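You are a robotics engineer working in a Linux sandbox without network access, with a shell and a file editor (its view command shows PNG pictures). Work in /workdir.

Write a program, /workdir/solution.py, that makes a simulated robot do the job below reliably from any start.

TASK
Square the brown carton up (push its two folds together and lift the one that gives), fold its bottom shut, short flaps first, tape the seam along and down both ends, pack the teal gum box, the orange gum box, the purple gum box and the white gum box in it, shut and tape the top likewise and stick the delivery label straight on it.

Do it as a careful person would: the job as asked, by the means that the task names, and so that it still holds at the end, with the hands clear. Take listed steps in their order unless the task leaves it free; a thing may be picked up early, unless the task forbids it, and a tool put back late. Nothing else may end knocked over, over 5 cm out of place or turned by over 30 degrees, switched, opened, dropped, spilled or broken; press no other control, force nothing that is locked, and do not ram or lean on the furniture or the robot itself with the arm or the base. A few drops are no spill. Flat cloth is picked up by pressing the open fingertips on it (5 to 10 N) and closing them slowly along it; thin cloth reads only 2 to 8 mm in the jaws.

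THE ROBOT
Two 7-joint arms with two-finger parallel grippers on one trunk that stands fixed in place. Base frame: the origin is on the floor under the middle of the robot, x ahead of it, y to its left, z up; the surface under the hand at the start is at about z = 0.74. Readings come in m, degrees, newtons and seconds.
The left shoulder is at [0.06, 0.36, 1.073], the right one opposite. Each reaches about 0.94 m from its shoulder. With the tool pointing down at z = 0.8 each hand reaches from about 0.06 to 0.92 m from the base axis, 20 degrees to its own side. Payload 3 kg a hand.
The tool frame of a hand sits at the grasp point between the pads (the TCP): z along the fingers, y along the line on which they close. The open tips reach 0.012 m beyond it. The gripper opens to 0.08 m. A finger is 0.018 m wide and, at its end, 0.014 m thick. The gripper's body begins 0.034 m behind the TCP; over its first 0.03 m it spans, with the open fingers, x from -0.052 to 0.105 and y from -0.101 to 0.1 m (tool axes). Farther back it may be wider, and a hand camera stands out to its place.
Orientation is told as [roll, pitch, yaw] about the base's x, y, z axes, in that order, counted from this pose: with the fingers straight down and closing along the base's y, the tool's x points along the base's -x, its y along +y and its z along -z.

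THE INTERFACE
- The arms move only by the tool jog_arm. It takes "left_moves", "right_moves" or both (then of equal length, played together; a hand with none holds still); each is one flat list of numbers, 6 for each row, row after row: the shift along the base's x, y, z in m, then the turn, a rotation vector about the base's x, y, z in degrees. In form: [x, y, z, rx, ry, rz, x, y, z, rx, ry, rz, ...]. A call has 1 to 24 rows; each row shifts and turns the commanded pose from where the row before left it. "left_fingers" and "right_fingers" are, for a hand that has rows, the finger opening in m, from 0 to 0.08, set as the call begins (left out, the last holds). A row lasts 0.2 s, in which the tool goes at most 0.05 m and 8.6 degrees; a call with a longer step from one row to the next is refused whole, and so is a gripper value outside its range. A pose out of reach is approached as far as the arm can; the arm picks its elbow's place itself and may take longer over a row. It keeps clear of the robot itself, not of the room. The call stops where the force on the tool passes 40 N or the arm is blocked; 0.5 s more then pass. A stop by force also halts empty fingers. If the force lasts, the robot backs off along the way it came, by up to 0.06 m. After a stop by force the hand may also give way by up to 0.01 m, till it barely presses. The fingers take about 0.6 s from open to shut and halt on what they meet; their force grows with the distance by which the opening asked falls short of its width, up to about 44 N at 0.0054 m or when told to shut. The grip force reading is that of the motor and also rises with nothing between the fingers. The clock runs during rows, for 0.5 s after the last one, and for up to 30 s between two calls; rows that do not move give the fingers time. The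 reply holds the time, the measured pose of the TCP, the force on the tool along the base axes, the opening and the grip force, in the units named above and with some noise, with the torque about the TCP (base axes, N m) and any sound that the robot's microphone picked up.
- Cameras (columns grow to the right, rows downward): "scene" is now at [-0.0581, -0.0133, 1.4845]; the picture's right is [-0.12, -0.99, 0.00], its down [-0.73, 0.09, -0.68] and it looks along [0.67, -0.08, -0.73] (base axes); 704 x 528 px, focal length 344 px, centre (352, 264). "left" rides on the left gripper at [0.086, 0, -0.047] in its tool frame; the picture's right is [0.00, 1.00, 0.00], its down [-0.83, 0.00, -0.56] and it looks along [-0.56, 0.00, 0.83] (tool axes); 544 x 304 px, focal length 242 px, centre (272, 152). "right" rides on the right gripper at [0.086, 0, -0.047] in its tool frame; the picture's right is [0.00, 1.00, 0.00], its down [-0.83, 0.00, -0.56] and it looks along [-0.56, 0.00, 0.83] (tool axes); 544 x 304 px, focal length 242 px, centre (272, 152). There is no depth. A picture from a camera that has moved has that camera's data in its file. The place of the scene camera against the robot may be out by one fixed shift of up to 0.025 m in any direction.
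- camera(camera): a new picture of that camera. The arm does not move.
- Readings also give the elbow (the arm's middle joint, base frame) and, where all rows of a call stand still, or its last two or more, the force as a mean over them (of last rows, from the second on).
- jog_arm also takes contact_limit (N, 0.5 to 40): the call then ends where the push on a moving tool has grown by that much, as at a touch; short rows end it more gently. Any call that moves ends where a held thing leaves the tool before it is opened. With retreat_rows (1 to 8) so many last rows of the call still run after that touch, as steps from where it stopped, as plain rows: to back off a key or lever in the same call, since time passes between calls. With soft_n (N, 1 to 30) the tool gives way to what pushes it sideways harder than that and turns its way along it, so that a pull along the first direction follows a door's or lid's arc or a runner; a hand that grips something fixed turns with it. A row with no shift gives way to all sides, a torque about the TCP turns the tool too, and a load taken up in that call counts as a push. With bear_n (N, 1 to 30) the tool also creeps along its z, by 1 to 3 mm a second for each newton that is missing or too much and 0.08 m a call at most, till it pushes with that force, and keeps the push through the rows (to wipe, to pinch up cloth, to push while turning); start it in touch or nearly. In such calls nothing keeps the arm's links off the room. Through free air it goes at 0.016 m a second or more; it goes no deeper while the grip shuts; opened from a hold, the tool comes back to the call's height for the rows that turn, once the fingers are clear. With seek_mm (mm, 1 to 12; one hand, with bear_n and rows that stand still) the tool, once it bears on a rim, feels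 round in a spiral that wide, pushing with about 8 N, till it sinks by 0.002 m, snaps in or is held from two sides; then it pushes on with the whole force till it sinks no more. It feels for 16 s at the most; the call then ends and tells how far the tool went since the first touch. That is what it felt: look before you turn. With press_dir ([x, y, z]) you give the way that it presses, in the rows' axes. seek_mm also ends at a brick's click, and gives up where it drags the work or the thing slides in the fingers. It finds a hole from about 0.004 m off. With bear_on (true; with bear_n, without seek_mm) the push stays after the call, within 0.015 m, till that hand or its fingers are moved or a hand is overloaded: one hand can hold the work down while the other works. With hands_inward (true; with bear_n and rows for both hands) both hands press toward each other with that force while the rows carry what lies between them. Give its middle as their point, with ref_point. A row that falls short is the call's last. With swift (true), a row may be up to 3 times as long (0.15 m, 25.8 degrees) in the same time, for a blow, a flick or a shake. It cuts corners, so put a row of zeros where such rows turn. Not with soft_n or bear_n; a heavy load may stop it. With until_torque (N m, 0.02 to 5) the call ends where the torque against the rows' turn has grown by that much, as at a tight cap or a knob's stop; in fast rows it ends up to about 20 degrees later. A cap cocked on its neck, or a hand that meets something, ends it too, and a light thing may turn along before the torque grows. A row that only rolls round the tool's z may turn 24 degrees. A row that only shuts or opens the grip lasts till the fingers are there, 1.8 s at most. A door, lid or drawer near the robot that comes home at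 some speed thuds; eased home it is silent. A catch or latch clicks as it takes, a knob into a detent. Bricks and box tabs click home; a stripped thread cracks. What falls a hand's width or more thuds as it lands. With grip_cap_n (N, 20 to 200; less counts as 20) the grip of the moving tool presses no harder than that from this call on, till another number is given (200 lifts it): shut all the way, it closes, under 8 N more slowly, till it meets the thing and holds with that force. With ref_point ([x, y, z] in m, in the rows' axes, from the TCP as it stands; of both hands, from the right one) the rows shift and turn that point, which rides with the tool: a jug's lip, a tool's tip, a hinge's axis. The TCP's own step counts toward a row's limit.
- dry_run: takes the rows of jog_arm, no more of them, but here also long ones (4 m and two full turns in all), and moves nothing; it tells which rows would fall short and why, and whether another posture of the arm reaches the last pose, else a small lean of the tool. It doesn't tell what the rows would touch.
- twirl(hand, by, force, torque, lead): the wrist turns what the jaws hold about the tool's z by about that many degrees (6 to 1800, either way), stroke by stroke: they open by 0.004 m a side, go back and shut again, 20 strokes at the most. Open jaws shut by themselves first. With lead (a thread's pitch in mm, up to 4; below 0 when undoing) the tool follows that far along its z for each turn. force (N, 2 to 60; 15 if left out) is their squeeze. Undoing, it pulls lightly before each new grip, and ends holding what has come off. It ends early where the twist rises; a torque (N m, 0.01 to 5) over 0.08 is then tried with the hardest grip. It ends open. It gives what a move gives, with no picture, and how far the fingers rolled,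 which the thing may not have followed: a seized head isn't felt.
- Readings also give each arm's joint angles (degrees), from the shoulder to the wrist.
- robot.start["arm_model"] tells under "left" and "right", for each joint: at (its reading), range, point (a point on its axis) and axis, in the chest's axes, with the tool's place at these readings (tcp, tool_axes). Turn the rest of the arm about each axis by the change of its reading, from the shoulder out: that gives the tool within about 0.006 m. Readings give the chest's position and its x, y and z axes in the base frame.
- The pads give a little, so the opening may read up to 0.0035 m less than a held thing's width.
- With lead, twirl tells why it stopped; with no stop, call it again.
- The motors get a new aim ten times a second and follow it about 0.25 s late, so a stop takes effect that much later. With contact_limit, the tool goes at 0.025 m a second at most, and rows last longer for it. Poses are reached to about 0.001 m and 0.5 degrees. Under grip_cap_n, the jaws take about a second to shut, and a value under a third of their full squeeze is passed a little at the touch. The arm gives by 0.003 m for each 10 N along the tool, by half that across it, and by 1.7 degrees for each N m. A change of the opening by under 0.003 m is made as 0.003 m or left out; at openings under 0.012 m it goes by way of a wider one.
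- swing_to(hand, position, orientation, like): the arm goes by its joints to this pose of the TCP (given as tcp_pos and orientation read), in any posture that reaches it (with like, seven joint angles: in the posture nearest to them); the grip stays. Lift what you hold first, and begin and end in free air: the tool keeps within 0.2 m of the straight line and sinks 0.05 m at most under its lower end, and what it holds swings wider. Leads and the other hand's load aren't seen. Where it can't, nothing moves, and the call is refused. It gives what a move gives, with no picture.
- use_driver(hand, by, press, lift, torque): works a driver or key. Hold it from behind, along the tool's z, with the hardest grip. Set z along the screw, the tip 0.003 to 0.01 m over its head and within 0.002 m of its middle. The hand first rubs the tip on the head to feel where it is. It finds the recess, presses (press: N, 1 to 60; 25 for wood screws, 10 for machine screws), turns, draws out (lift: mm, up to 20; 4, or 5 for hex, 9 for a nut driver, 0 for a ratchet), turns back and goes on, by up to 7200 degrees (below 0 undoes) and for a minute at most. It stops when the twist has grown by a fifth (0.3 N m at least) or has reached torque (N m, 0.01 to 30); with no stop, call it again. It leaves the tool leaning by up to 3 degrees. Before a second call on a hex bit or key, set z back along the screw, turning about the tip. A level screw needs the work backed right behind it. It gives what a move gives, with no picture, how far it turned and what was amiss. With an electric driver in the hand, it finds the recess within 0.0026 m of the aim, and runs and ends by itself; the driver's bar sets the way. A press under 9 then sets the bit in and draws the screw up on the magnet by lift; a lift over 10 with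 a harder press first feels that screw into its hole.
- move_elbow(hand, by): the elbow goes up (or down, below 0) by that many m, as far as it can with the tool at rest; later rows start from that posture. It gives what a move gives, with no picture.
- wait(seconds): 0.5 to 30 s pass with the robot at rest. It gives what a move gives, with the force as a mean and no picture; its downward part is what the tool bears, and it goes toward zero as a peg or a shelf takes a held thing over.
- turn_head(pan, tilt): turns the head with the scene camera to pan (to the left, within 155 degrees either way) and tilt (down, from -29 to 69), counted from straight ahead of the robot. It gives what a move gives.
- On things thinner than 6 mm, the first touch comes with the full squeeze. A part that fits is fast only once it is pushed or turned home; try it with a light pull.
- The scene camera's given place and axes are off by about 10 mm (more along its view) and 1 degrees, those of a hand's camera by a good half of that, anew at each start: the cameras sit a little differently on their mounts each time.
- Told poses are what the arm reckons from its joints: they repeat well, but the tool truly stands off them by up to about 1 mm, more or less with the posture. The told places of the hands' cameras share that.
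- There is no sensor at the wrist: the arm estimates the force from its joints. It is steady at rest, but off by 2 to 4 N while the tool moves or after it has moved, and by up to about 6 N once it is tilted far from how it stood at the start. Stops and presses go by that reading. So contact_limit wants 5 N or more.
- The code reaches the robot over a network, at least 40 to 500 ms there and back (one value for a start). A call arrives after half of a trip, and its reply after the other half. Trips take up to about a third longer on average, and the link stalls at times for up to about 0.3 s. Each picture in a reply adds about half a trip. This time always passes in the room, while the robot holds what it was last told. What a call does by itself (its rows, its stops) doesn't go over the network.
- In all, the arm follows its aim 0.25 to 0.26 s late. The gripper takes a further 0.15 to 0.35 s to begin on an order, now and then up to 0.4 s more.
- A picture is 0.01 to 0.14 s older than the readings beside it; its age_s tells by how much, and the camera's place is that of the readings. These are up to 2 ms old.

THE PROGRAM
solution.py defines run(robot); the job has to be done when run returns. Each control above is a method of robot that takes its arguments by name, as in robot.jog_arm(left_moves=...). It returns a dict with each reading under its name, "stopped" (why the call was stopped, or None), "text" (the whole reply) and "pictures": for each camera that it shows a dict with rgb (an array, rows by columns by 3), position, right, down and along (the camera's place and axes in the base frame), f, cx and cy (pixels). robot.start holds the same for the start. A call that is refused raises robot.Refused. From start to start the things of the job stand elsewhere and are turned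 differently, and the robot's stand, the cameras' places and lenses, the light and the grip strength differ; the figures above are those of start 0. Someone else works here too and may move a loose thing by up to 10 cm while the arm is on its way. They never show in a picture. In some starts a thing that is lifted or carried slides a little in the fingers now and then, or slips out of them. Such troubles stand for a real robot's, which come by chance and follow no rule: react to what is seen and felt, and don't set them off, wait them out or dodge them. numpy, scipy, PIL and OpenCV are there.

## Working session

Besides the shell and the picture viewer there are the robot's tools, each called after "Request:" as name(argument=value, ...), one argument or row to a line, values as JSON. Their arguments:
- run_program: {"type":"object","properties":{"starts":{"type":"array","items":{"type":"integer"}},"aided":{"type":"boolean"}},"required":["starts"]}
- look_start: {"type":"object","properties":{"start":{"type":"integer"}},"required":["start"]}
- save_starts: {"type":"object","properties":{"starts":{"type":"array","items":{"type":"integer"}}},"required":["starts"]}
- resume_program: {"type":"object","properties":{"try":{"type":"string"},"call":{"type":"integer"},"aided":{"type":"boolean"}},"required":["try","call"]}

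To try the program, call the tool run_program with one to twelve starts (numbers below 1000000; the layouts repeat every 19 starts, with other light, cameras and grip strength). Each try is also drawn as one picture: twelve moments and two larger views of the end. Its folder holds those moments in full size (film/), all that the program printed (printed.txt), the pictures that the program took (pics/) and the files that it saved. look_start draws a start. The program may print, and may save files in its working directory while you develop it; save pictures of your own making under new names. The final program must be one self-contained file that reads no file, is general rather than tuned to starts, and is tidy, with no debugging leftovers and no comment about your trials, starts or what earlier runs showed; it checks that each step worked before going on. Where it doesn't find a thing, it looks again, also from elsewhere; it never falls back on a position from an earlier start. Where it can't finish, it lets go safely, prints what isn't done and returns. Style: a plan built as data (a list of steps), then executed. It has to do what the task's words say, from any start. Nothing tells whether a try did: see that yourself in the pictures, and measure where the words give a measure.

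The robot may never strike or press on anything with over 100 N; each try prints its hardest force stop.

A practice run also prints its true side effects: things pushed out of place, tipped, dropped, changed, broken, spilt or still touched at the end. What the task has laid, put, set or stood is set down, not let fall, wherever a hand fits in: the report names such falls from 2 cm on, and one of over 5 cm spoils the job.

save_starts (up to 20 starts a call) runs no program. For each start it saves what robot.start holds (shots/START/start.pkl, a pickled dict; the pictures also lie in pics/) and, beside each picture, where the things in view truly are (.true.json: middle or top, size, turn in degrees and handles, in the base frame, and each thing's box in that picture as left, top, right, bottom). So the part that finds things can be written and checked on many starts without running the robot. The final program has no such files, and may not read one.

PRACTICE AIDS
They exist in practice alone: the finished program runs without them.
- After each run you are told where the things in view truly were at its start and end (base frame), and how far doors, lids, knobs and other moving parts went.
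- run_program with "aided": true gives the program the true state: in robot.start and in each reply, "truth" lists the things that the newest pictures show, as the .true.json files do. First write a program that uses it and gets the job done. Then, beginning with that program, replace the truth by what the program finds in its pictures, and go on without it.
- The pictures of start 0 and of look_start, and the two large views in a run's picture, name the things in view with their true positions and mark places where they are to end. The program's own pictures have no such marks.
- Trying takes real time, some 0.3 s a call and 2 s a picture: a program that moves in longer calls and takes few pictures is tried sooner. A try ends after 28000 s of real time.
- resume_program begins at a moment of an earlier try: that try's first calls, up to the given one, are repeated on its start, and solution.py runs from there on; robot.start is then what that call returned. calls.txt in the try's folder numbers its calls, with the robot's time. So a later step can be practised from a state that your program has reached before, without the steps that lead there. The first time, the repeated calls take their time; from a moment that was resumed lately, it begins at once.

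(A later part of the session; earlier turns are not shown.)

View /workdir/v/m.png

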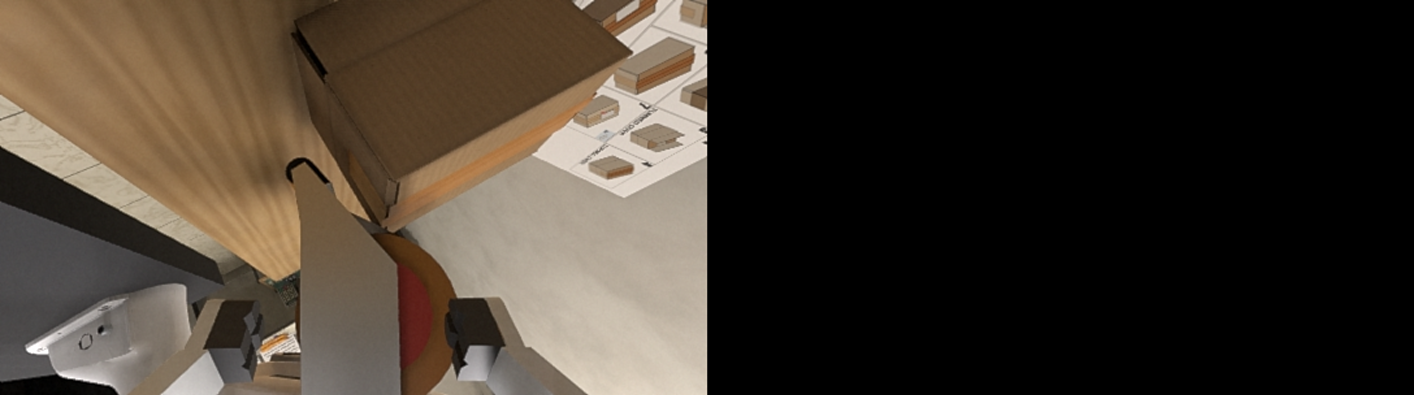

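```bash
cd /workdir; ls; ls dev; wc -l src/*
```

```text
__pycache__
dev
pics
runs
shots
solution.py
src
src_v1
start0
v
G
L
S
a.py
base.py
build.py
c1.py
c2.py
c3.py
c4.py
c5.py
c6.py
c7.py
c8.py
c9.py
cal.pkl
cutpatch.py
dbg.py
e1.py
e10.py
e11.py
e12.py
e2.py
e3.py
e4.py
e5.py
e6.py
e7.py
e8.py
e9.py
e_tmp.py
ed.py
fake.py
g1.py
g10.py
g11.py
g12.py
g2.py
g3.py
g4.py
g5.py
g6.py
g7.py
g8.py
g9.py
geo.py
kin.py
lay.py
mont.py
o1.py
o2.py
o2.py.tmp
o3.py
o4.py
o5.py
off.py
q1.py
q2.py
q3.py
q4.py
q5.py
r10.py
r11.py
r12.py
r13.py
r14.py
r15.py
r16.py
r17.py
r18.py
r19.py
r20.py
r21.py
r22.py
r23.py
r24.py
r25.py
r26.py
r27.py
r28.py
r29.py
r8.py
r9.py
s1.py
s2.py
s3.py
s4.py
s5.py
s6.py
sv.py
t1.py
t2.py
t3.py
t4.py
t5.py
t6.py
t7.py
t8.py
vv.py
x1.py
x3.py
x4.py
x5.py
x6.py
x7.py
x8.py
  135 src/p0_head.py
  214 src/p1_view.py
  207 src/p2_models.py
  204 src/p3_rig.py
  341 src/p4_job.py
  544 src/p5_steps.py
   59 src/p6_plan.py
 1704 total
```

```bash
cd /workdir; cat src/p0_head.py src/p1_view.py
```

```text
"""Make up a carton, pack four gum boxes in it, tape it and label it."""
import re
from collections import namedtuple
from contextlib import suppress
from functools import partial
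from itertools import combinations, product
from operator import itemgetter

import cv2
import numpy as np
from scipy import ndimage
from scipy.optimize import least_squares, minimize
from scipy.spatial.transform import Rotation

TABLE = 0.74
X, Y, Z = np.eye(3)
HANDS = ('left', 'right')
SIDE = {'left': 1, 'right': -1}
OTHER = {'left': 'right', 'right': 'left'}


class Trouble(Exception):
    """A step did not have the effect that it should have."""


# ---------------------------------------------------------------- geometry
# A pose is a pair (point, axes). Angles are in degrees, lengths in m.

def vec(*values):
    return np.array(values, float)


def unit(v):
    return np.asarray(v, float) / np.linalg.norm(v)


def cos(angle):
    return np.cos(np.radians(angle))


def sin(angle):
    return np.sin(np.radians(angle))


def wrap(angle, period=360):
    return (angle + period / 2) % period - period / 2


def heading(yaw):
    return vec(cos(yaw), sin(yaw), 0)


def bearing(v):
    return np.degrees(np.arctan2(v[1], v[0]))


def rot(axis, angle):
    return Rotation.from_rotvec(unit(axis) * angle, degrees=True).as_matrix()


def frame(z, x):
    z = unit(z)
    x = unit(x - z * (x @ z))
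    return np.column_stack([x, np.cross(z, x), z])


def down(yaw):
    """Tool axes with the fingers straight down and the camera looking along yaw."""
    return frame(-Z, -heading(yaw))


def lean(out, angle):
    """Tool axes with the camera on the side `out` and the wrist leaning that way."""
    return frame(-Z * cos(angle) - out * sin(angle), out)


def at(point, axes, x=0.0, y=0.0, z=0.012):
    """The pose that brings the tool's point (x, y, z), a fingertip by default, to `point`."""
    return point - axes @ vec(x, y, z), axes


def shifted(pose, by):
    return pose[0] + by, pose[1]


def raised(pose, height):
    return shifted(pose, Z * height)


def at_height(pose, height):
    return vec(*pose[0][:2], TABLE + height), pose[1]


def drawn_back(pose, distance):
    return shifted(pose, -distance * pose[1][:, 2])


def turned(pose, pivot, turn, new_pivot):
    return new_pivot + turn @ (pose[0] - pivot), turn @ pose[1]


def stepped(pose, rows):
    """The poses to which rows of shifts and turns lead."""
    poses = []
    for row in rows:
        pose = pose[0] + row[:3], Rotation.from_rotvec(row[3:], degrees=True).as_matrix() @ pose[1]
        poses.append(pose)
    return poses


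def on_table(x, y):
    return vec(x, y, TABLE)


def corners(xs, ys, zs):
    return np.array(list(product(xs, ys, zs)), float)


def placed(points, place):
    """Points of a thing's own frame in the base frame; place is (x, y, yaw) on the table."""
    c, s = cos(place[2]), sin(place[2])
    return points @ np.array([[c, s, 0], [-s, c, 0], [0, 0, 1]]) + on_table(*place[:2])


def unplaced(points, place):
    return (points - on_table(*place[:2])) @ rot(Z, place[2])


def bearings(place):
    """The middle of a place, the direction along it and the direction to the left of that."""
    return on_table(*place[:2]), heading(place[2]), heading(place[2] + 90)


def close_to(place, other, distance, angle):
    return np.hypot(*(place[:2] - other[:2])) < distance and abs(wrap(place[2] - other[2])) < angle


# ---------------------------------------------------------------- pictures

CELL = 0.004
GRID = np.stack(np.meshgrid(np.arange(0.2, 1.05, CELL), np.arange(-0.8, 0.8, CELL), TABLE, indexing='ij'), -1)[:, :, 0]


def colour_masks(rgb, clear):
    """Sort the pixels by colour, taken against the bench and carton, which fill most of a picture."""
    light = np.log(cv2.GaussianBlur(rgb.astype(np.float32), (0, 0), 1) + 8)
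    red, blue = light[..., 0] - light[..., 1], light[..., 2] - light[..., 1]
    brown = (clear > 0) & (red > 0.08) & (blue < -0.15)
    brown = brown if brown.mean() > 0.1 else clear > 0
    red, blue, level = (a - np.median(a[brown]) for a in (red, blue, light.mean(2)))
    grey = (blue > 0.18) & (abs(red + 0.24) < 0.2)
    masks = {'teal': (red < -0.55) & (blue < 0.45), 'orange': blue < -0.48, 'purple': (blue > 0.7) & (red > 0.15),
             'white': grey & (level > 0.15), 'dark': grey & (level < -0.1), 'foreign': (blue > 0.18) | (abs(red) > 0.4),
             'red': (red + 1.5 * blue.clip(0, 0.3) > 0.45) & (blue < 0.6), 'tape': (blue < -0.14) & (red > 0.05)}
    return {name: mask * clear for name, mask in masks.items()}


class View:
    """One picture of a hand camera, with the maps of edge directions that shapes are laid on."""

    def __init__(self, picture, hand, tool, opening, mount):
        self.hand = hand
        self.rgb = np.asarray(picture['rgb'], np.uint8)
        self.f = picture['f']
        self.middle = vec(picture['cx'] - 0.5, picture['cy'] - 0.5)
        told = np.column_stack([picture[k] for k in ('right', 'down', 'along')])
        self.told = np.asarray(picture['position'], float), Rotation.from_matrix(told).as_matrix()
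        self.correct(mount)
        self.clear = np.ones(self.rgb.shape[:2], np.float32)
        for side in (1, -1):
            finger = np.vstack([corners((-0.012, 0.012), (-0.002, 0.018), (0.014,)),
                                corners((-0.014, 0.014), (-0.002, 0.032), (-0.025,))])
            finger = (finger + Y * opening / 2) * (1, side, 1) @ tool[1].T + tool[0]
            cv2.fillConvexPoly(self.clear, cv2.convexHull(np.int32(self.pixels(finger))), 0)
        self.colours = colour_masks(self.rgb, self.clear)
        light = cv2.GaussianBlur(np.log(self.rgb.astype(np.float32) + 25), (0, 0), 0.8)
        gx, gy = cv2.Sobel(light, cv2.CV_32F, 1, 0), cv2.Sobel(light, cv2.CV_32F, 0, 1)
        tensor = np.dstack([(gx * gx - gy * gy).sum(2), (2 * gx * gy).sum(2), (gx * gx + gy * gy).sum(2)])
        grain = np.median(tensor[..., 2])
        broad, sharp = (cv2.GaussianBlur(tensor, (0, 0), blur) for blur in (1.2, 0.7))
        broad = broad[..., :2] / (broad[..., 2:] + 3 * grain) * self.clear[..., None]
        sharp = sharp[..., :2] / np.sqrt(sharp[..., 2:] + 3 * grain) * self.clear[..., None]
        self.edges = {'coarse': cv2.GaussianBlur(broad, (0, 0), 2.5), 'plain': broad,
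                      'fine': sharp / (np.sqrt(grain) * 8 + np.linalg.norm(sharp, axis=2, keepdims=True))}

    def correct(self, mount):
        """Apply the shift and turn by which the camera sits off its told place."""
        eye, axes = self.told
        self.eye = eye + axes @ mount[:3]
        self.axes = axes @ Rotation.from_rotvec(mount[3:]).as_matrix()

    def pixels(self, points):
        local = (points - self.eye) @ self.axes
        return self.middle + self.f * local[..., :2] / np.maximum(local[..., 2:], 1e-3)

    def rays(self, pixels):
        local = np.column_stack([(pixels - self.middle) / self.f, np.ones(len(pixels))])
        return local @ self.axes.T / np.linalg.norm(local, axis=1, keepdims=True)

    def sample(self, image, points):
        """Values of an image at a 2D array of points; zero outside the picture."""
        where = np.float32(self.pixels(points))
        return cv2.remap(image, where[..., 0], where[..., 1], cv2.INTER_LINEAR)

    def agreement(self, points, tangents, detail):
        """How well the picture's edges run along the tangents at these points, from -1 to 1."""
        found = self.sample(self.edges[detail], points)
        dx, dy = np.moveaxis(self.pixels(points + 0.001 * tangents) - self.pixels(points), -1, 0)
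        return (found[..., 0] * (dy * dy - dx * dx) - found[..., 1] * 2 * dx * dy) / (dx * dx + dy * dy + 1e-9)


def share(views, colour, points):
    """For each point, the share of the views that show this colour there; nan where none sees it."""
    points = np.array(points, ndmin=3)
    seen = sum(view.sample(view.clear, points) for view in views)
    hits = sum(view.sample(view.colours[colour], points) for view in views)
    return np.where(seen > 0.5, hits / np.maximum(seen, 0.5), np.nan)


def coverage(views, colour, points):
    """How much of a patch shows this colour; zero if it is mostly out of sight."""
    found = share(views, colour, points)
    return np.nanmean(found) if np.isnan(found).mean() < 0.6 else 0.0


def blobs(views, colour, height, width):
    """Middles of patches of about this width and colour that lie at this height, best first."""
    found = share(views, colour, GRID + Z * height)
    inner = ndimage.uniform_filter(np.nan_to_num(found), round(0.8 * width / CELL))
    outer = ndimage.uniform_filter(np.nan_to_num(found, nan=0.5), round(2.5 * width / CELL))
    score = ndimage.gaussian_filter(inner - outer, 2)
    peaks = (score == ndimage.maximum_filter(score, 15)) & (score > 0.15)
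    return GRID[peaks][np.argsort(-score[peaks])]


def calibrate(views):
    """Find how each hand camera truly sits: lines of sight to one feature have to meet."""
    sift = cv2.SIFT_create(contrastThreshold=0.02)
    features = []
    for view in views:
        keys, marks = sift.detectAndCompute(cv2.cvtColor(view.rgb, cv2.COLOR_RGB2GRAY), np.uint8(view.clear))
        if len(keys) > 2:
            features.append((view, np.array([key.pt for key in keys]) - 0.25, marks))
    pairs = []
    for (a, in_a, marks_a), (b, in_b, marks_b) in combinations(features, 2):
        nearest = cv2.BFMatcher().knnMatch(marks_a, marks_b, k=2)
        good = [m for m, second in nearest if m.distance < 0.8 * second.distance]
        pairs.append((a, in_a[[m.queryIdx for m in good]], b, in_b[[m.trainIdx for m in good]]))
    spread = vec(0.004, 0.004, 0.008, 0.008, 0.008, 0.008)

    def misses(guess):
        for view in views:
            view.correct(guess.reshape(2, 6)[HANDS.index(view.hand)] * spread)
        gaps, heights = [], []
        for a, in_a, b, in_b in pairs:
            ray_a, ray_b, base = a.rays(in_a), b.rays(in_b), b.eye - a.eye
            normal = np.cross(ray_a, ray_b)
            square = (normal ** 2).sum(1) + 1e-9
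            reach = (np.cross(base, ray_b) * normal).sum(1) / square
            gaps.append(normal @ base / np.sqrt(square) * a.f / np.maximum(reach, 0.2))
            heights.append(a.eye[2] + reach * ray_a[:, 2] - TABLE)
        return np.concatenate(gaps), np.concatenate(heights)

    guess = np.zeros(12)
    for gate in (16, 4, 1.5):
        gaps, heights = misses(guess)
        keep = (abs(gaps) < gate) & (heights > -0.04) & (heights < 0.2)
        guess = least_squares(lambda g: np.r_[misses(g)[0][keep], 0.4 * g], guess,
                              loss='cauchy', f_scale=gate / 3).x
    misses(guess)
    return dict(zip(HANDS, guess.reshape(2, 6) * spread))


# ---------------------------------------------------------------- shapes

def panel(corner, a, b):
    return np.array([corner, a, b], float)


def border(plate):
    o, a, b = plate
    return [(o, o + a), (o + a, o + a + b), (o + a + b, o + b), (o + b, o)]


def cuboid(xs, ys, zs):
    o, (a, b, c) = vec(xs[0], ys[0], zs[0]), np.diag([np.ptp(xs), np.ptp(ys), np.ptp(zs)])
    return [panel(o + c, a, b), panel(o, a, c), panel(o + b, a, c), panel(o, b, c), panel(o + a, b, c)]


def ring(x, y, z, radius):
    points = [vec(x, y, z) + radius * heading(a) for a in range(0, 361, 15)]
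    return list(zip(points, points[1:]))


class Shape:
    """Opaque panels and the lines that a picture should show, in the thing's own frame."""

    def __init__(self, panels=(), lines=None, spacing=0.008):
        self.panels = np.array(panels).reshape(-1, 3, 3)
        if lines is None:
            lines = [line for plate in panels for line in border(plate)]
        points, tangents = [], []
        for a, b in {tuple(np.round(np.add(a, b), 4)): (np.array(a), np.array(b)) for a, b in lines}.values():
            count = max(1, round(np.linalg.norm(b - a) / spacing))
            points += [a + (b - a) * (i + 0.5) / count for i in range(count)]
            tangents += [unit(b - a)] * count
        self.points, self.tangents = np.array(points), np.array(tangents)

    def seen_from(self, view, place):
        """Which of the points no panel hides."""
        sight = (view.eye - on_table(*place[:2])) @ rot(Z, place[2]) - self.points
        seen = np.ones(len(sight), bool)
        for o, a, b in self.panels:
            local = np.linalg.inv(np.column_stack([a, b, unit(np.cross(a, b))])).T
            start, way = (self.points - o) @ local, sight @ local
            share = -start[:, 2] / (way[:, 2] + 1e-12)
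            hit = start[:, :2] + share[:, None] * way[:, :2]
            seen &= ~((share > 0.012) & (hit > -0.002).all(1) & (hit < 1.002).all(1))
        return seen

    def match(self, views, place, detail='plain', shifts=np.zeros((1, 3)), seen=None):
        """Mean agreement with the pictures at `place`, once for each shift from there."""
        total, count = 0, 0
        for view, mask in zip(views, seen or [self.seen_from(view, place) for view in views]):
            if mask.any():
                points = placed(self.points[mask], place) + shifts[:, None]
                total += view.agreement(points, self.tangents[mask] @ rot(Z, place[2]).T, detail).sum(1)
                count += view.sample(view.clear, points).sum(1).clip(0.6 * mask.sum())
        return total / np.maximum(count, 1) + np.zeros(len(shifts))

    def refine(self, views, place):
        for detail in ('coarse', 'fine'):
            seen = [self.seen_from(view, place) for view in views]
            steps = np.vstack([np.zeros(3), np.diag([0.003, 0.003, 2])])
            place = minimize(lambda p: -self.match(views, p, detail, seen=seen)[0], place, method='Nelder-Mead',
                             options=dict(initial_simplex=place + steps, xatol=0.01, fatol=1e-4)).x
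        return place

    def search(self, views, near, reach, turn, stride=0.008):
        """The best place within `reach` and `turn` of `near`, and its match."""
        grid = np.arange(-reach, reach + 1e-6, stride)
        shifts = corners(grid, grid, (0,))
        trials = []
        for yaw in near[2] + np.linspace(-turn, turn, int(turn / 2.5) + 1):
            scores = self.match(views, (*near[:2], yaw), 'coarse', shifts)
            trials.append((scores.max(), (*(near[:2] + shifts[scores.argmax(), :2]), yaw)))
        places = [self.refine(views, vec(*place)) for _, place in sorted(trials)[-3:]]
        scores = [self.match(views, place)[0] for place in places]
        return places[np.argmax(scores)], max(scores)
```

```bash
cd /workdir; cat src/p2_models.py src/p3_rig.py
```

```text
# ---------------------------------------------------------------- the things of the job

HALF_LENGTH, HALF_WIDTH = 0.097, 0.0645     # to the middle of the carton's walls
BOARD, FLAP = 0.004, 0.0635
ON_LEGS, UPRIGHT = 0.1595, 0.098            # height of the upper long creases
BOX_RESTS = ((0.07, 0.045, 0.036), (0.07, 0.036, 0.045), (0.045, 0.036, 0.07))
GUN_ROLL, GUN_ROLLER = vec(0.081, 0.028, 0), vec(0.1865, -0.032, 0)     # from where the handle is gripped
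GUN_MIDDLE, GUN_NOSE, GUN_SIZE = vec(0.045, 0.019, 0), vec(0.198, -0.032, 0), (0.307, 0.125, 0.058)
HANDLE = 0.023
LABEL_HEIGHT, LABEL_TAB, LABEL_PANEL = 0.075, 0.026, 0.054


def flat_carton():
    """The folded carton; x starts in the middle of the lower long wall and runs to the fold that gives."""
    lines = []
    for x0, x1, z0, z1, crease in ((-0.094, 0.028, 0.008, 0.012, 0.043), (0.032, 0.219, 0.012, 0.008, 0.047)):
        lines += [((x0, y, z0), (x1, y, z1)) for y in (crease, -crease, crease + FLAP, -crease - FLAP)]
    lines += [((x, -0.11, 0.006), (x, 0.11, 0.006)) for x in (-0.094, 0.22)]
    lines += [((x, s * 0.048, 0.01), (x, s * 0.108, 0.01)) for x in (0.028, 0.03, 0.032) for s in (1, -1)]
    return Shape(lines=lines, spacing=0.012)


def ajar_carton(angle):
    """The carton lying as the flat one does, but with its short walls raised by an angle."""
    hinge, long = vec(-0.095, 0, BOARD), X * 0.19
    short, out = vec(cos(angle), 0, sin(angle)) * 0.125, vec(-sin(angle), 0, cos(angle)) * BOARD
    walls = ((hinge, long, 0.048), (hinge + short + Z * BOARD, long, 0.048),
             (hinge + out, short, 0.044), (hinge + long - out, short, 0.044))
    return Shape([panel(start - Y * (crease + FLAP), side, 2 * Y * (crease + FLAP)) for start, side, crease in walls],
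                 spacing=0.012)


def carton(upper=(0, 0), lower=(0, 0), corner=88, tilt=np.eye(3)):
    """The opened carton, x along it. upper and lower tell how far the (short, long) flaps are folded in."""
    long, short = X * HALF_LENGTH, heading(corner) * HALF_WIDTH
    panels, lines = [], []
    for kind, (middle, half, crease) in enumerate(((long, short, 0.044), (short, long, 0.048))):
        for side in (1, -1):
            inward = unit(np.cross(Z, half))
            inward *= -np.sign(inward @ middle) * side
            panels.append(panel(side * middle - half - Z * crease, 2 * half, 2 * crease * Z))
            lines += border(panels[-1])[1::2] * kind
            flap = half - unit(half) * 0.003
            for end, angles in ((Z, upper), (-Z, lower)):
                panels.append(panel(side * middle - flap + end * crease, 2 * flap,
                                    FLAP * (end * cos(angles[kind]) + inward * sin(angles[kind]))))
                hinge, one_side, tip, other_side = border(panels[-1])
                if angles[1] == 90:
                    lines += [hinge, one_side, other_side] * kind
                else:
                    lines += [one_side, tip, other_side] + [hinge] * (angles[kind] != 0)
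    panels, lines = np.array(panels) @ tilt.T, np.array(lines) @ tilt.T
    lift = Z * (BOARD / 4 - lines[..., 2].min())
    panels[:, 0] += lift
    return Shape(panels, lines + lift, spacing=0.012)


def gum_box(size, base=0.0):
    sides = cuboid((-size[0] / 2, size[0] / 2), (-size[1] / 2, size[1] / 2), (base, base + size[2]))
    return Shape(sides[:1] if base else sides, spacing=0.005)


def tape_gun(upside_down):
    """The tape gun lying flat, x from its grip to its roll; upside down it shows its side plate."""
    if upside_down:
        plate = [vec(x, y, 0.056) for x, y in ((0.004, -0.015), (0.004, 0.041), (0.114, 0.041), (0.196, -0.03),
                                               (0.187, -0.042), (0.141, -0.03), (0.004, -0.015))]
        lines = [*zip(plate, plate[1:]), *ring(*GUN_ROLL[:2], 0.053, 0.054)[2:10:2],
                 *border(panel((-0.106, -0.009, 0.034), vec(0.1, 0, 0.006), Y * 0.018))[::2]]
    else:
        lines = border(panel((-0.106, -0.0085, 0.043), X * 0.125, Y * 0.018))
        for middle, radius in ((GUN_ROLL, 0.054), (GUN_ROLL, 0.038), (GUN_ROLLER, 0.0115)):
            lines += ring(*middle[:2], 0.053, radius)[::2]
    return Shape(lines=np.multiply(lines, (1, -1 if upside_down else 1, 1)), spacing=0.006)


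def label(height):
    return Shape([panel((-0.04, -0.025, height), X * 0.08, Y * 0.05)], spacing=0.004)


def patch(xs, ys, zs):
    """Points spread over a rectangle or block."""
    return corners(*(np.unique(np.linspace(*np.broadcast_to(span, 2), 7)) for span in (xs, ys, zs)))


def best_views(views, point, count=3):
    """The nearest of the views that show the surroundings of a point."""
    around = patch((-0.03, 0.03), (-0.03, 0.03), 0)[None] + point
    good = [view for view in views if view.sample(view.clear, around).mean() > 0.7]
    return sorted(good, key=lambda view: np.linalg.norm(view.eye - point))[:count]


def refind_box(views, box):
    """The box, if the pictures show its edges about where it was last seen."""
    place, match = gum_box(box[1]).search(views, box[0], 0.015, 10, 0.005)
    return (place, box[1]) if match > 0.6 else None


def find_box(views, colour, skip):
    """Place and size of the gum box of this colour on the bench, or None."""
    for spot in [spot for spot in blobs(views, colour, 0.036, 0.045) if not skip(spot)][:4]:
        near, fits = best_views(views, spot + Z * 0.036), []
        for size in BOX_RESTS if near else ():
            place, match = gum_box(size).search(near, vec(*spot[:2], 0), 0.025, 90, 0.005)
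            top = placed(patch((-0.4, 0.4), (-0.4, 0.4), 1) * size, place)
            if match > 0.52 and coverage(near, colour, top) > 0.3:
                fits.append((match, place, size))
        if fits:
            return max(fits, key=itemgetter(0))[1:]
    return None


def red_bars(views):
    """Middles and directions of the long red patches that single pictures show, the longest first."""
    bars = []
    for view in views:
        red = ndimage.binary_opening(view.sample(view.colours['red'], GRID + Z * 0.035) > 0.5, np.ones((3, 3)))
        patches, count = ndimage.label(red)
        for cells in (GRID[patches == number + 1] for number in range(count)):
            spread, axes = np.linalg.eigh(np.cov(cells[:, :2].T))
            width, length = np.sqrt(12 * spread)
            if 0.05 < length < 0.18 and width < length / 2:
                bars.append((length, cells.mean(0), bearing(axes[:, 1])))
    return [bar[1:] for bar in sorted(bars, key=itemgetter(0), reverse=True)]


def fit_gun(views, near, upside_down, reach):
    """Match, place and side of the gun near a place; no match unless its handle and hub show red."""
    place, match = tape_gun(upside_down).search(views, near, reach, 10, 0.004)
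    handle = patch((-0.05, -0.01), (-0.005, 0.005), 0.04)
    hub = patch((0.07, 0.09), (-0.058, -0.048) if upside_down else (0.02, 0.04), 0.053)
    red = min(coverage(views, 'red', placed(points, place)) for points in (handle, hub))
    return match * (red > 0.3), place, upside_down


def find_gun(views):
    """Place of the tape gun and whether it lies upside down, or None. Its red handle gives it away."""
    for middle, yaw in red_bars(views)[:4]:
        near = best_views([view for view in views if coverage([view], 'red', middle + Z * 0.035) > 0.5], middle)
        fits = [fit_gun(near, vec(*(middle + heading(way) * 0.044)[:2], way), upside_down, 0.04)
                for way, upside_down in product((yaw, yaw + 180), (False, True)) if near]
        best = max(fits, key=itemgetter(0), default=(0,))
        if best[0] > 0.55:
            return best[1:]
    return None


def find_handle(views):
    """The middle of the gun's red handle and the direction to its head, however the gun stands or leans; or None."""
    cores = [np.float32(ndimage.distance_transform_edt(view.colours['red']) - 1).clip(0, 4) / 4 for view in views]

    def red_length(bars):
        """Over how many handle lengths, as the pictures show them, each bar lies on red."""
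        middles, ways = bars[:, :3], bars[:, 3:] / np.linalg.norm(bars[:, 3:], axis=1, keepdims=True)
        points, total = middles[:, None] + ways[:, None] * np.linspace(-0.055, 0.055, 12)[:, None], 0
        for view, core in zip(views, cores):
            sight = middles - view.eye
            across = np.linalg.norm(np.cross(sight, ways), axis=1) / np.linalg.norm(sight, axis=1)
            total += across * view.sample(core, points).mean(1) ** 2
        return total

    space = np.vstack(GRID[::2, ::2] + Z * np.arange(0.012, 0.24, 0.008)[:, None, None, None])
    redness = sum(view.sample(core, space) for view, core in zip(views, cores))
    spots = space.reshape(-1, 3)[np.argsort(redness, axis=None)[-400:]]
    ways = [heading(yaw) * cos(rise) + Z * sin(rise) for yaw in range(0, 360, 20) for rise in (0, 20, 40, 65)]
    bars = np.array([(*spot, *way * 0.06) for spot in spots for way in ways])
    bar = bars[red_length(bars).argmax()]
    fit = minimize(lambda bar: -red_length(bar[None])[0], bar, method='Nelder-Mead',
                   options=dict(initial_simplex=bar + np.vstack([np.zeros(6), np.eye(6) * 0.008])))
    if -fit.fun < 1.5:
        return None
    middle, way, roll = fit.x[:3], unit(fit.x[3:]), patch(*[(-0.035, 0.035)] * 3)
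    return middle, max((way, -way), key=lambda way: coverage(views, 'tape', middle + way * 0.125 + roll))


def find_label(views):
    """Place of the label on its feeder, x pointing into the feeder, or None."""
    for spot in blobs(views, 'white', LABEL_HEIGHT, 0.05)[:6]:
        near = best_views(views, spot + Z * LABEL_HEIGHT)
        if near:
            place, match = label(LABEL_HEIGHT).search(near, vec(*spot[:2], 0), 0.025, 90, 0.005)
            beside = np.vstack([patch((0, 0.04), (s * 0.032, s * 0.05), LABEL_HEIGHT) for s in (1, -1)])
            if match > 0.7 and coverage(near, 'dark', placed(beside, place)) > 0.7:
                return place
    return None


def standing_ground(views, loose_things, feeder):
    """Distance from each cell of the bench to the feeder, leaflet and devices; below zero within them."""
    seen, hits = np.zeros((2, *GRID.shape[:2]))
    for view in views:
        clear = view.clear.copy()
        for place, size in loose_things:
            outline = view.pixels(placed(corners((-0.55, 0.55), (-0.55, 0.55), (0, 1.05)) * size, place))
            cv2.fillConvexPoly(clear, cv2.convexHull(np.int32(outline)), 0)
        seen += view.sample(clear, GRID)
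        hits += view.sample(view.colours['foreign'] * clear, GRID)
    taken = (hits > 0.7 * seen) & (seen > 0.5) & (GRID[..., 0] > 0.55)
    taken = ndimage.binary_opening(ndimage.binary_closing(taken, iterations=2), np.ones((7, 7)))
    local = unplaced(GRID, feeder)
    taken |= (abs(local[..., 0] - 0.04) < 0.055) & (abs(local[..., 1]) < 0.06)
    taken = ndimage.grey_closing(np.maximum.accumulate(taken, axis=0), (1, 30))
    return CELL * (ndimage.distance_transform_edt(~taken) - ndimage.distance_transform_edt(taken))


# ---------------------------------------------------------------- the arms

CAMERA = vec(0.086, 0, -0.047), frame(vec(-0.5619, 0, 0.8272), Y)
CRUISE = 0.3        # a height over the bench at which the hands clear everything
POSTURE = [25, -23, 0, 137, 14, 67, -15]


def each(make):
    """One value for each hand, made from its side: 1 for the left, -1 for the right."""
    return {hand: make(SIDE[hand]) for hand in HANDS}


def camera_pose(eye, target, yaw):
    """The pose in which the hand's camera looks from `eye` at `target`, with the fingers towards yaw."""
    along = target - eye
    axes = frame(along, np.cross(heading(yaw), along)) @ CAMERA[1].T
    return eye - axes @ CAMERA[0], axes


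HOME = each(lambda side: camera_pose(vec(0.36, 0.2 * side, 1.16), vec(0.52, 0, 0.84), -35 * side))
ASIDE = each(lambda side: (vec(0.42, 0.52 * side, 1.1), down(0)))


def tilt_and_yaw(hand, axes):
    """Split the tool's axes into a tilt from straight down and a yaw within the wrist's range."""
    hinge = np.cross(-Z, axes[:, 2]) + 1e-9
    tilt = unit(hinge) * np.arctan2(np.linalg.norm(hinge), -axes[2, 2])
    middle = -60 * SIDE[hand]
    return tilt, middle + wrap(bearing(Rotation.from_rotvec(-tilt).apply(-axes[:, 0])) - middle)


def flight(hand, start, goal, tip=np.zeros(3)):
    """A path on which the tool's point `tip` goes straight and the wrist stays within its range."""
    (tilt, yaw), (new_tilt, new_yaw) = tilt_and_yaw(hand, start[1]), tilt_and_yaw(hand, goal[1])
    here, there = start[0] + start[1] @ tip, goal[0] + goal[1] @ tip
    return [at(here + (there - here) * f,
               Rotation.from_rotvec(tilt + (new_tilt - tilt) * f).as_matrix() @ down(yaw + (new_yaw - yaw) * f), *tip)
            for f in np.arange(1, 7) / 6]


def within_reach(hand, pose):
    wrist = pose[0] - 0.21 * pose[1][:, 2]
    return (np.linalg.norm(wrist - vec(0.06, 0.36 * SIDE[hand], 1.073)) < 0.765
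            and abs(tilt_and_yaw(hand, pose[1])[1] + 60 * SIDE[hand]) < 145)


class Rig:
    """The two arms with their cameras. `aim` holds the commanded pose of each hand."""

    def __init__(self, robot):
        self.robot, self.reading = robot, robot.start
        self.aim = {hand: self.pose(hand) for hand in HANDS}
        self.mounts = {hand: np.zeros(6) for hand in HANDS}
        self.moves = 0

    def pose(self, hand):
        turn = Rotation.from_euler('xyz', self.reading[hand + '_orientation'], degrees=True)
        return vec(*self.reading[hand + '_tcp_pos']), turn.as_matrix() @ down(0)

    def opening(self, hand):
        return self.reading[hand + '_opening']

    def support(self, hand):
        return self.reading[hand + '_contact_force'][2]

    def torque(self, hand):
        return vec(*self.reading[hand + '_wrist_torque'])

    def holds(self, hand, width=None):
        if width is not None and abs(self.opening(hand) + 0.001 - width) > 0.005:
            return False
        return self.opening(hand) > 0.008 and self.reading[hand + '_grasp_force'] > 12

    def free_hands(self):
        return [hand for hand in HANDS if not self.holds(hand)]

    def move(self, paths, step=0.04, turn=7.5, jaws=None, rest=0, touch=None, jolts=2):
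        """Take each hand to a pose, or through a list of poses. Tells whether a touch ended the move.

        A slow move that a jolt has stopped is taken up again; a lasting obstacle ends it.
        """
        legs = []
        for hand, path in paths.items():
            poses = [self.aim[hand]] + (path if isinstance(path, list) else [path])
            legs.append([np.r_[b[0] - a[0], Rotation.from_matrix(b[1] @ a[1].T).as_rotvec(degrees=True)]
                         for a, b in zip(poses, poses[1:])])
        legs = np.array(legs)
        sizes = np.linalg.norm(legs.reshape(len(legs), -1, 2, 3), axis=3) / (step, turn)
        counts = np.ceil(sizes.max((0, 2))).clip(1).astype(int)
        rows = dict(zip(paths, np.pad(np.repeat(legs / counts[:, None], counts, axis=1), ((0, 0), (0, rest), (0, 0)))))
        total = counts.sum() + rest
        ways = {hand: stepped(self.aim[hand], rows.get(hand, np.zeros((total, 6)))) for hand in HANDS}
        options = {} if jaws is None else {hand + '_fingers': jaws for hand in paths}
        if touch:
            options['contact_limit'] = touch
        for first in range(0, total, 24):
            stop = self.play({hand: part[first:first + 24] for hand, part in rows.items()}, options)
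            jolt = re.search(r'row (\d+).* passed its limit', stop)
            if touch and 'changed by as much' in stop:
                return True
            if jolt and jolts and step <= 0.02:
                remaining = {hand: way[first + int(jolt[1]) - 1:] for hand, way in ways.items()}
                return self.move(remaining, step, turn, rest=1, touch=touch, jolts=jolts - 1)
            if stop:
                raise Trouble(stop)
        return False

    def play(self, rows, options):
        """Make one call of the arms; tells why it was stopped, if it was."""
        moves = {hand + '_moves': part.ravel().tolist() for hand, part in rows.items()}
        self.reading = self.robot.jog_arm(**moves, **options)
        self.moves += 1
        stop = self.reading['stopped'] or ''
        self.aim.update({hand: stepped(self.aim[hand], part)[-1] for hand, part in rows.items()})
        for hand in HANDS:
            if stop or hand + ' hand out of reach' in self.reading['text']:
                short = np.linalg.norm(self.aim[hand][0] - self.pose(hand)[0])
                self.aim[hand] = self.pose(hand)
                stop = stop or 'a pose is out of reach' * bool(short > 0.012)
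        return stop

    def fly(self, goals, jaws=None, tip=np.zeros(3)):
        """Move briskly through free air."""
        paths = {hand: flight(hand, self.aim[hand], goal, tip) for hand, goal in goals.items()}
        self.move(paths, 0.049, 8.5, jaws, rest=1)
        self.aim.update({hand: self.pose(hand) for hand in goals})

    def hover(self, hand, pose, jaws=None):
        """Come to a pose from straight above, with the other hand out of the way."""
        self.fly({hand: at_height(pose, CRUISE), OTHER[hand]: ASIDE[OTHER[hand]]}, jaws)
        self.move({hand: pose}, rest=1)

    def climb(self, hand):
        self.move({hand: at_height(self.aim[hand], CRUISE)})

    def rise(self, hands, height, step=0.04):
        self.move({hand: raised(self.aim[hand], height) for hand in hands}, step)

    def grip(self, hand, opening):
        self.move({hand: self.aim[hand]}, jaws=opening, rest=4)

    def dwell(self, seconds):
        self.reading = self.robot.wait(seconds=seconds)

    def feel(self, hand, pose, start, limit, sense, goal, stiffness, stride=0.004):
        """Advance along pose(x) in small steps until sense() has grown by `goal`; gives that x."""
        self.move({hand: pose(start)}, 0.01, rest=3)
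        x, zero = start, sense()
        while sense() - zero < 0.88 * goal:
            x += np.clip((goal - sense() + zero) / stiffness, 0.001, stride)
            if x > limit:
                raise Trouble('the hand felt nothing where the carton should be')
            self.move({hand: pose(x)}, 0.004, rest=2)
        return x

    def press(self, hand, pose, start, limit, force, stride=0.004):
        """Lower a hand from `start` below the pose until it bears with this force; gives the depth."""
        return self.feel(hand, lambda x: raised(pose, -x), start, limit, partial(self.support, hand),
                         force, 2800, stride)

    def slide(self, hand, path, force, jaws):
        """Press the fingertips on a thing at the first pose and draw it along the path."""
        self.hover(hand, raised(path[0], 0.05), jaws)
        depth = self.press(hand, path[0], -0.015, 0.015, force)
        self.move({hand: [raised(pose, -depth) for pose in path]}, 0.015, 5, rest=2)
        self.climb(hand)

    def go_home(self):
        """Bring the free hands to where they watch the carton, with the elbows up."""
        away = {hand: HOME[hand] for hand in self.free_hands()
                if np.linalg.norm(self.aim[hand][0] - HOME[hand][0]) > 0.005}
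        if away:
            self.fly(away, jaws=0.08)
        for hand in away:
            if abs(np.subtract(self.reading[hand + '_joint angles'], POSTURE)).max() > 10:
                self.swing(hand, HOME[hand], POSTURE)

    def swing(self, hand, pose, posture):
        orientation = Rotation.from_matrix(pose[1] @ down(0).T).as_euler('xyz', degrees=True)
        self.reading = self.robot.swing_to(hand=hand, position=pose[0].tolist(), orientation=orientation.tolist(),
                                           like=posture)
        self.moves += 1
        self.aim[hand] = self.pose(hand)

    def look(self, hand):
        picture = self.robot.camera(camera=hand)['pictures'][hand]
        return View(picture, hand, self.pose(hand), self.opening(hand), self.mounts[hand])

    def let_go(self):
        """Set down whatever is held, open the hands and draw them back and up."""
        for hand in HANDS:
            if self.holds(hand):
                self.move({hand: at_height(self.aim[hand], 0.02)}, 0.005, touch=8)
                self.grip(hand, min(0.08, self.opening(hand) + 0.012))
        low = [hand for hand in HANDS if self.aim[hand][0][2] < TABLE + CRUISE - 0.03]
        if len(low) == 2:
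            apart = unit((self.aim['left'][0] - self.aim['right'][0]) * (1, 1, 0)) * 0.025
            self.move({hand: shifted(self.aim[hand], apart * SIDE[hand]) for hand in low}, 0.01)
        if low:
            self.move({hand: drawn_back(self.aim[hand], 0.03) for hand in low}, 0.01)
            self.move({hand: at_height(self.aim[hand], CRUISE) for hand in low}, 0.02)
        self.go_home()
```

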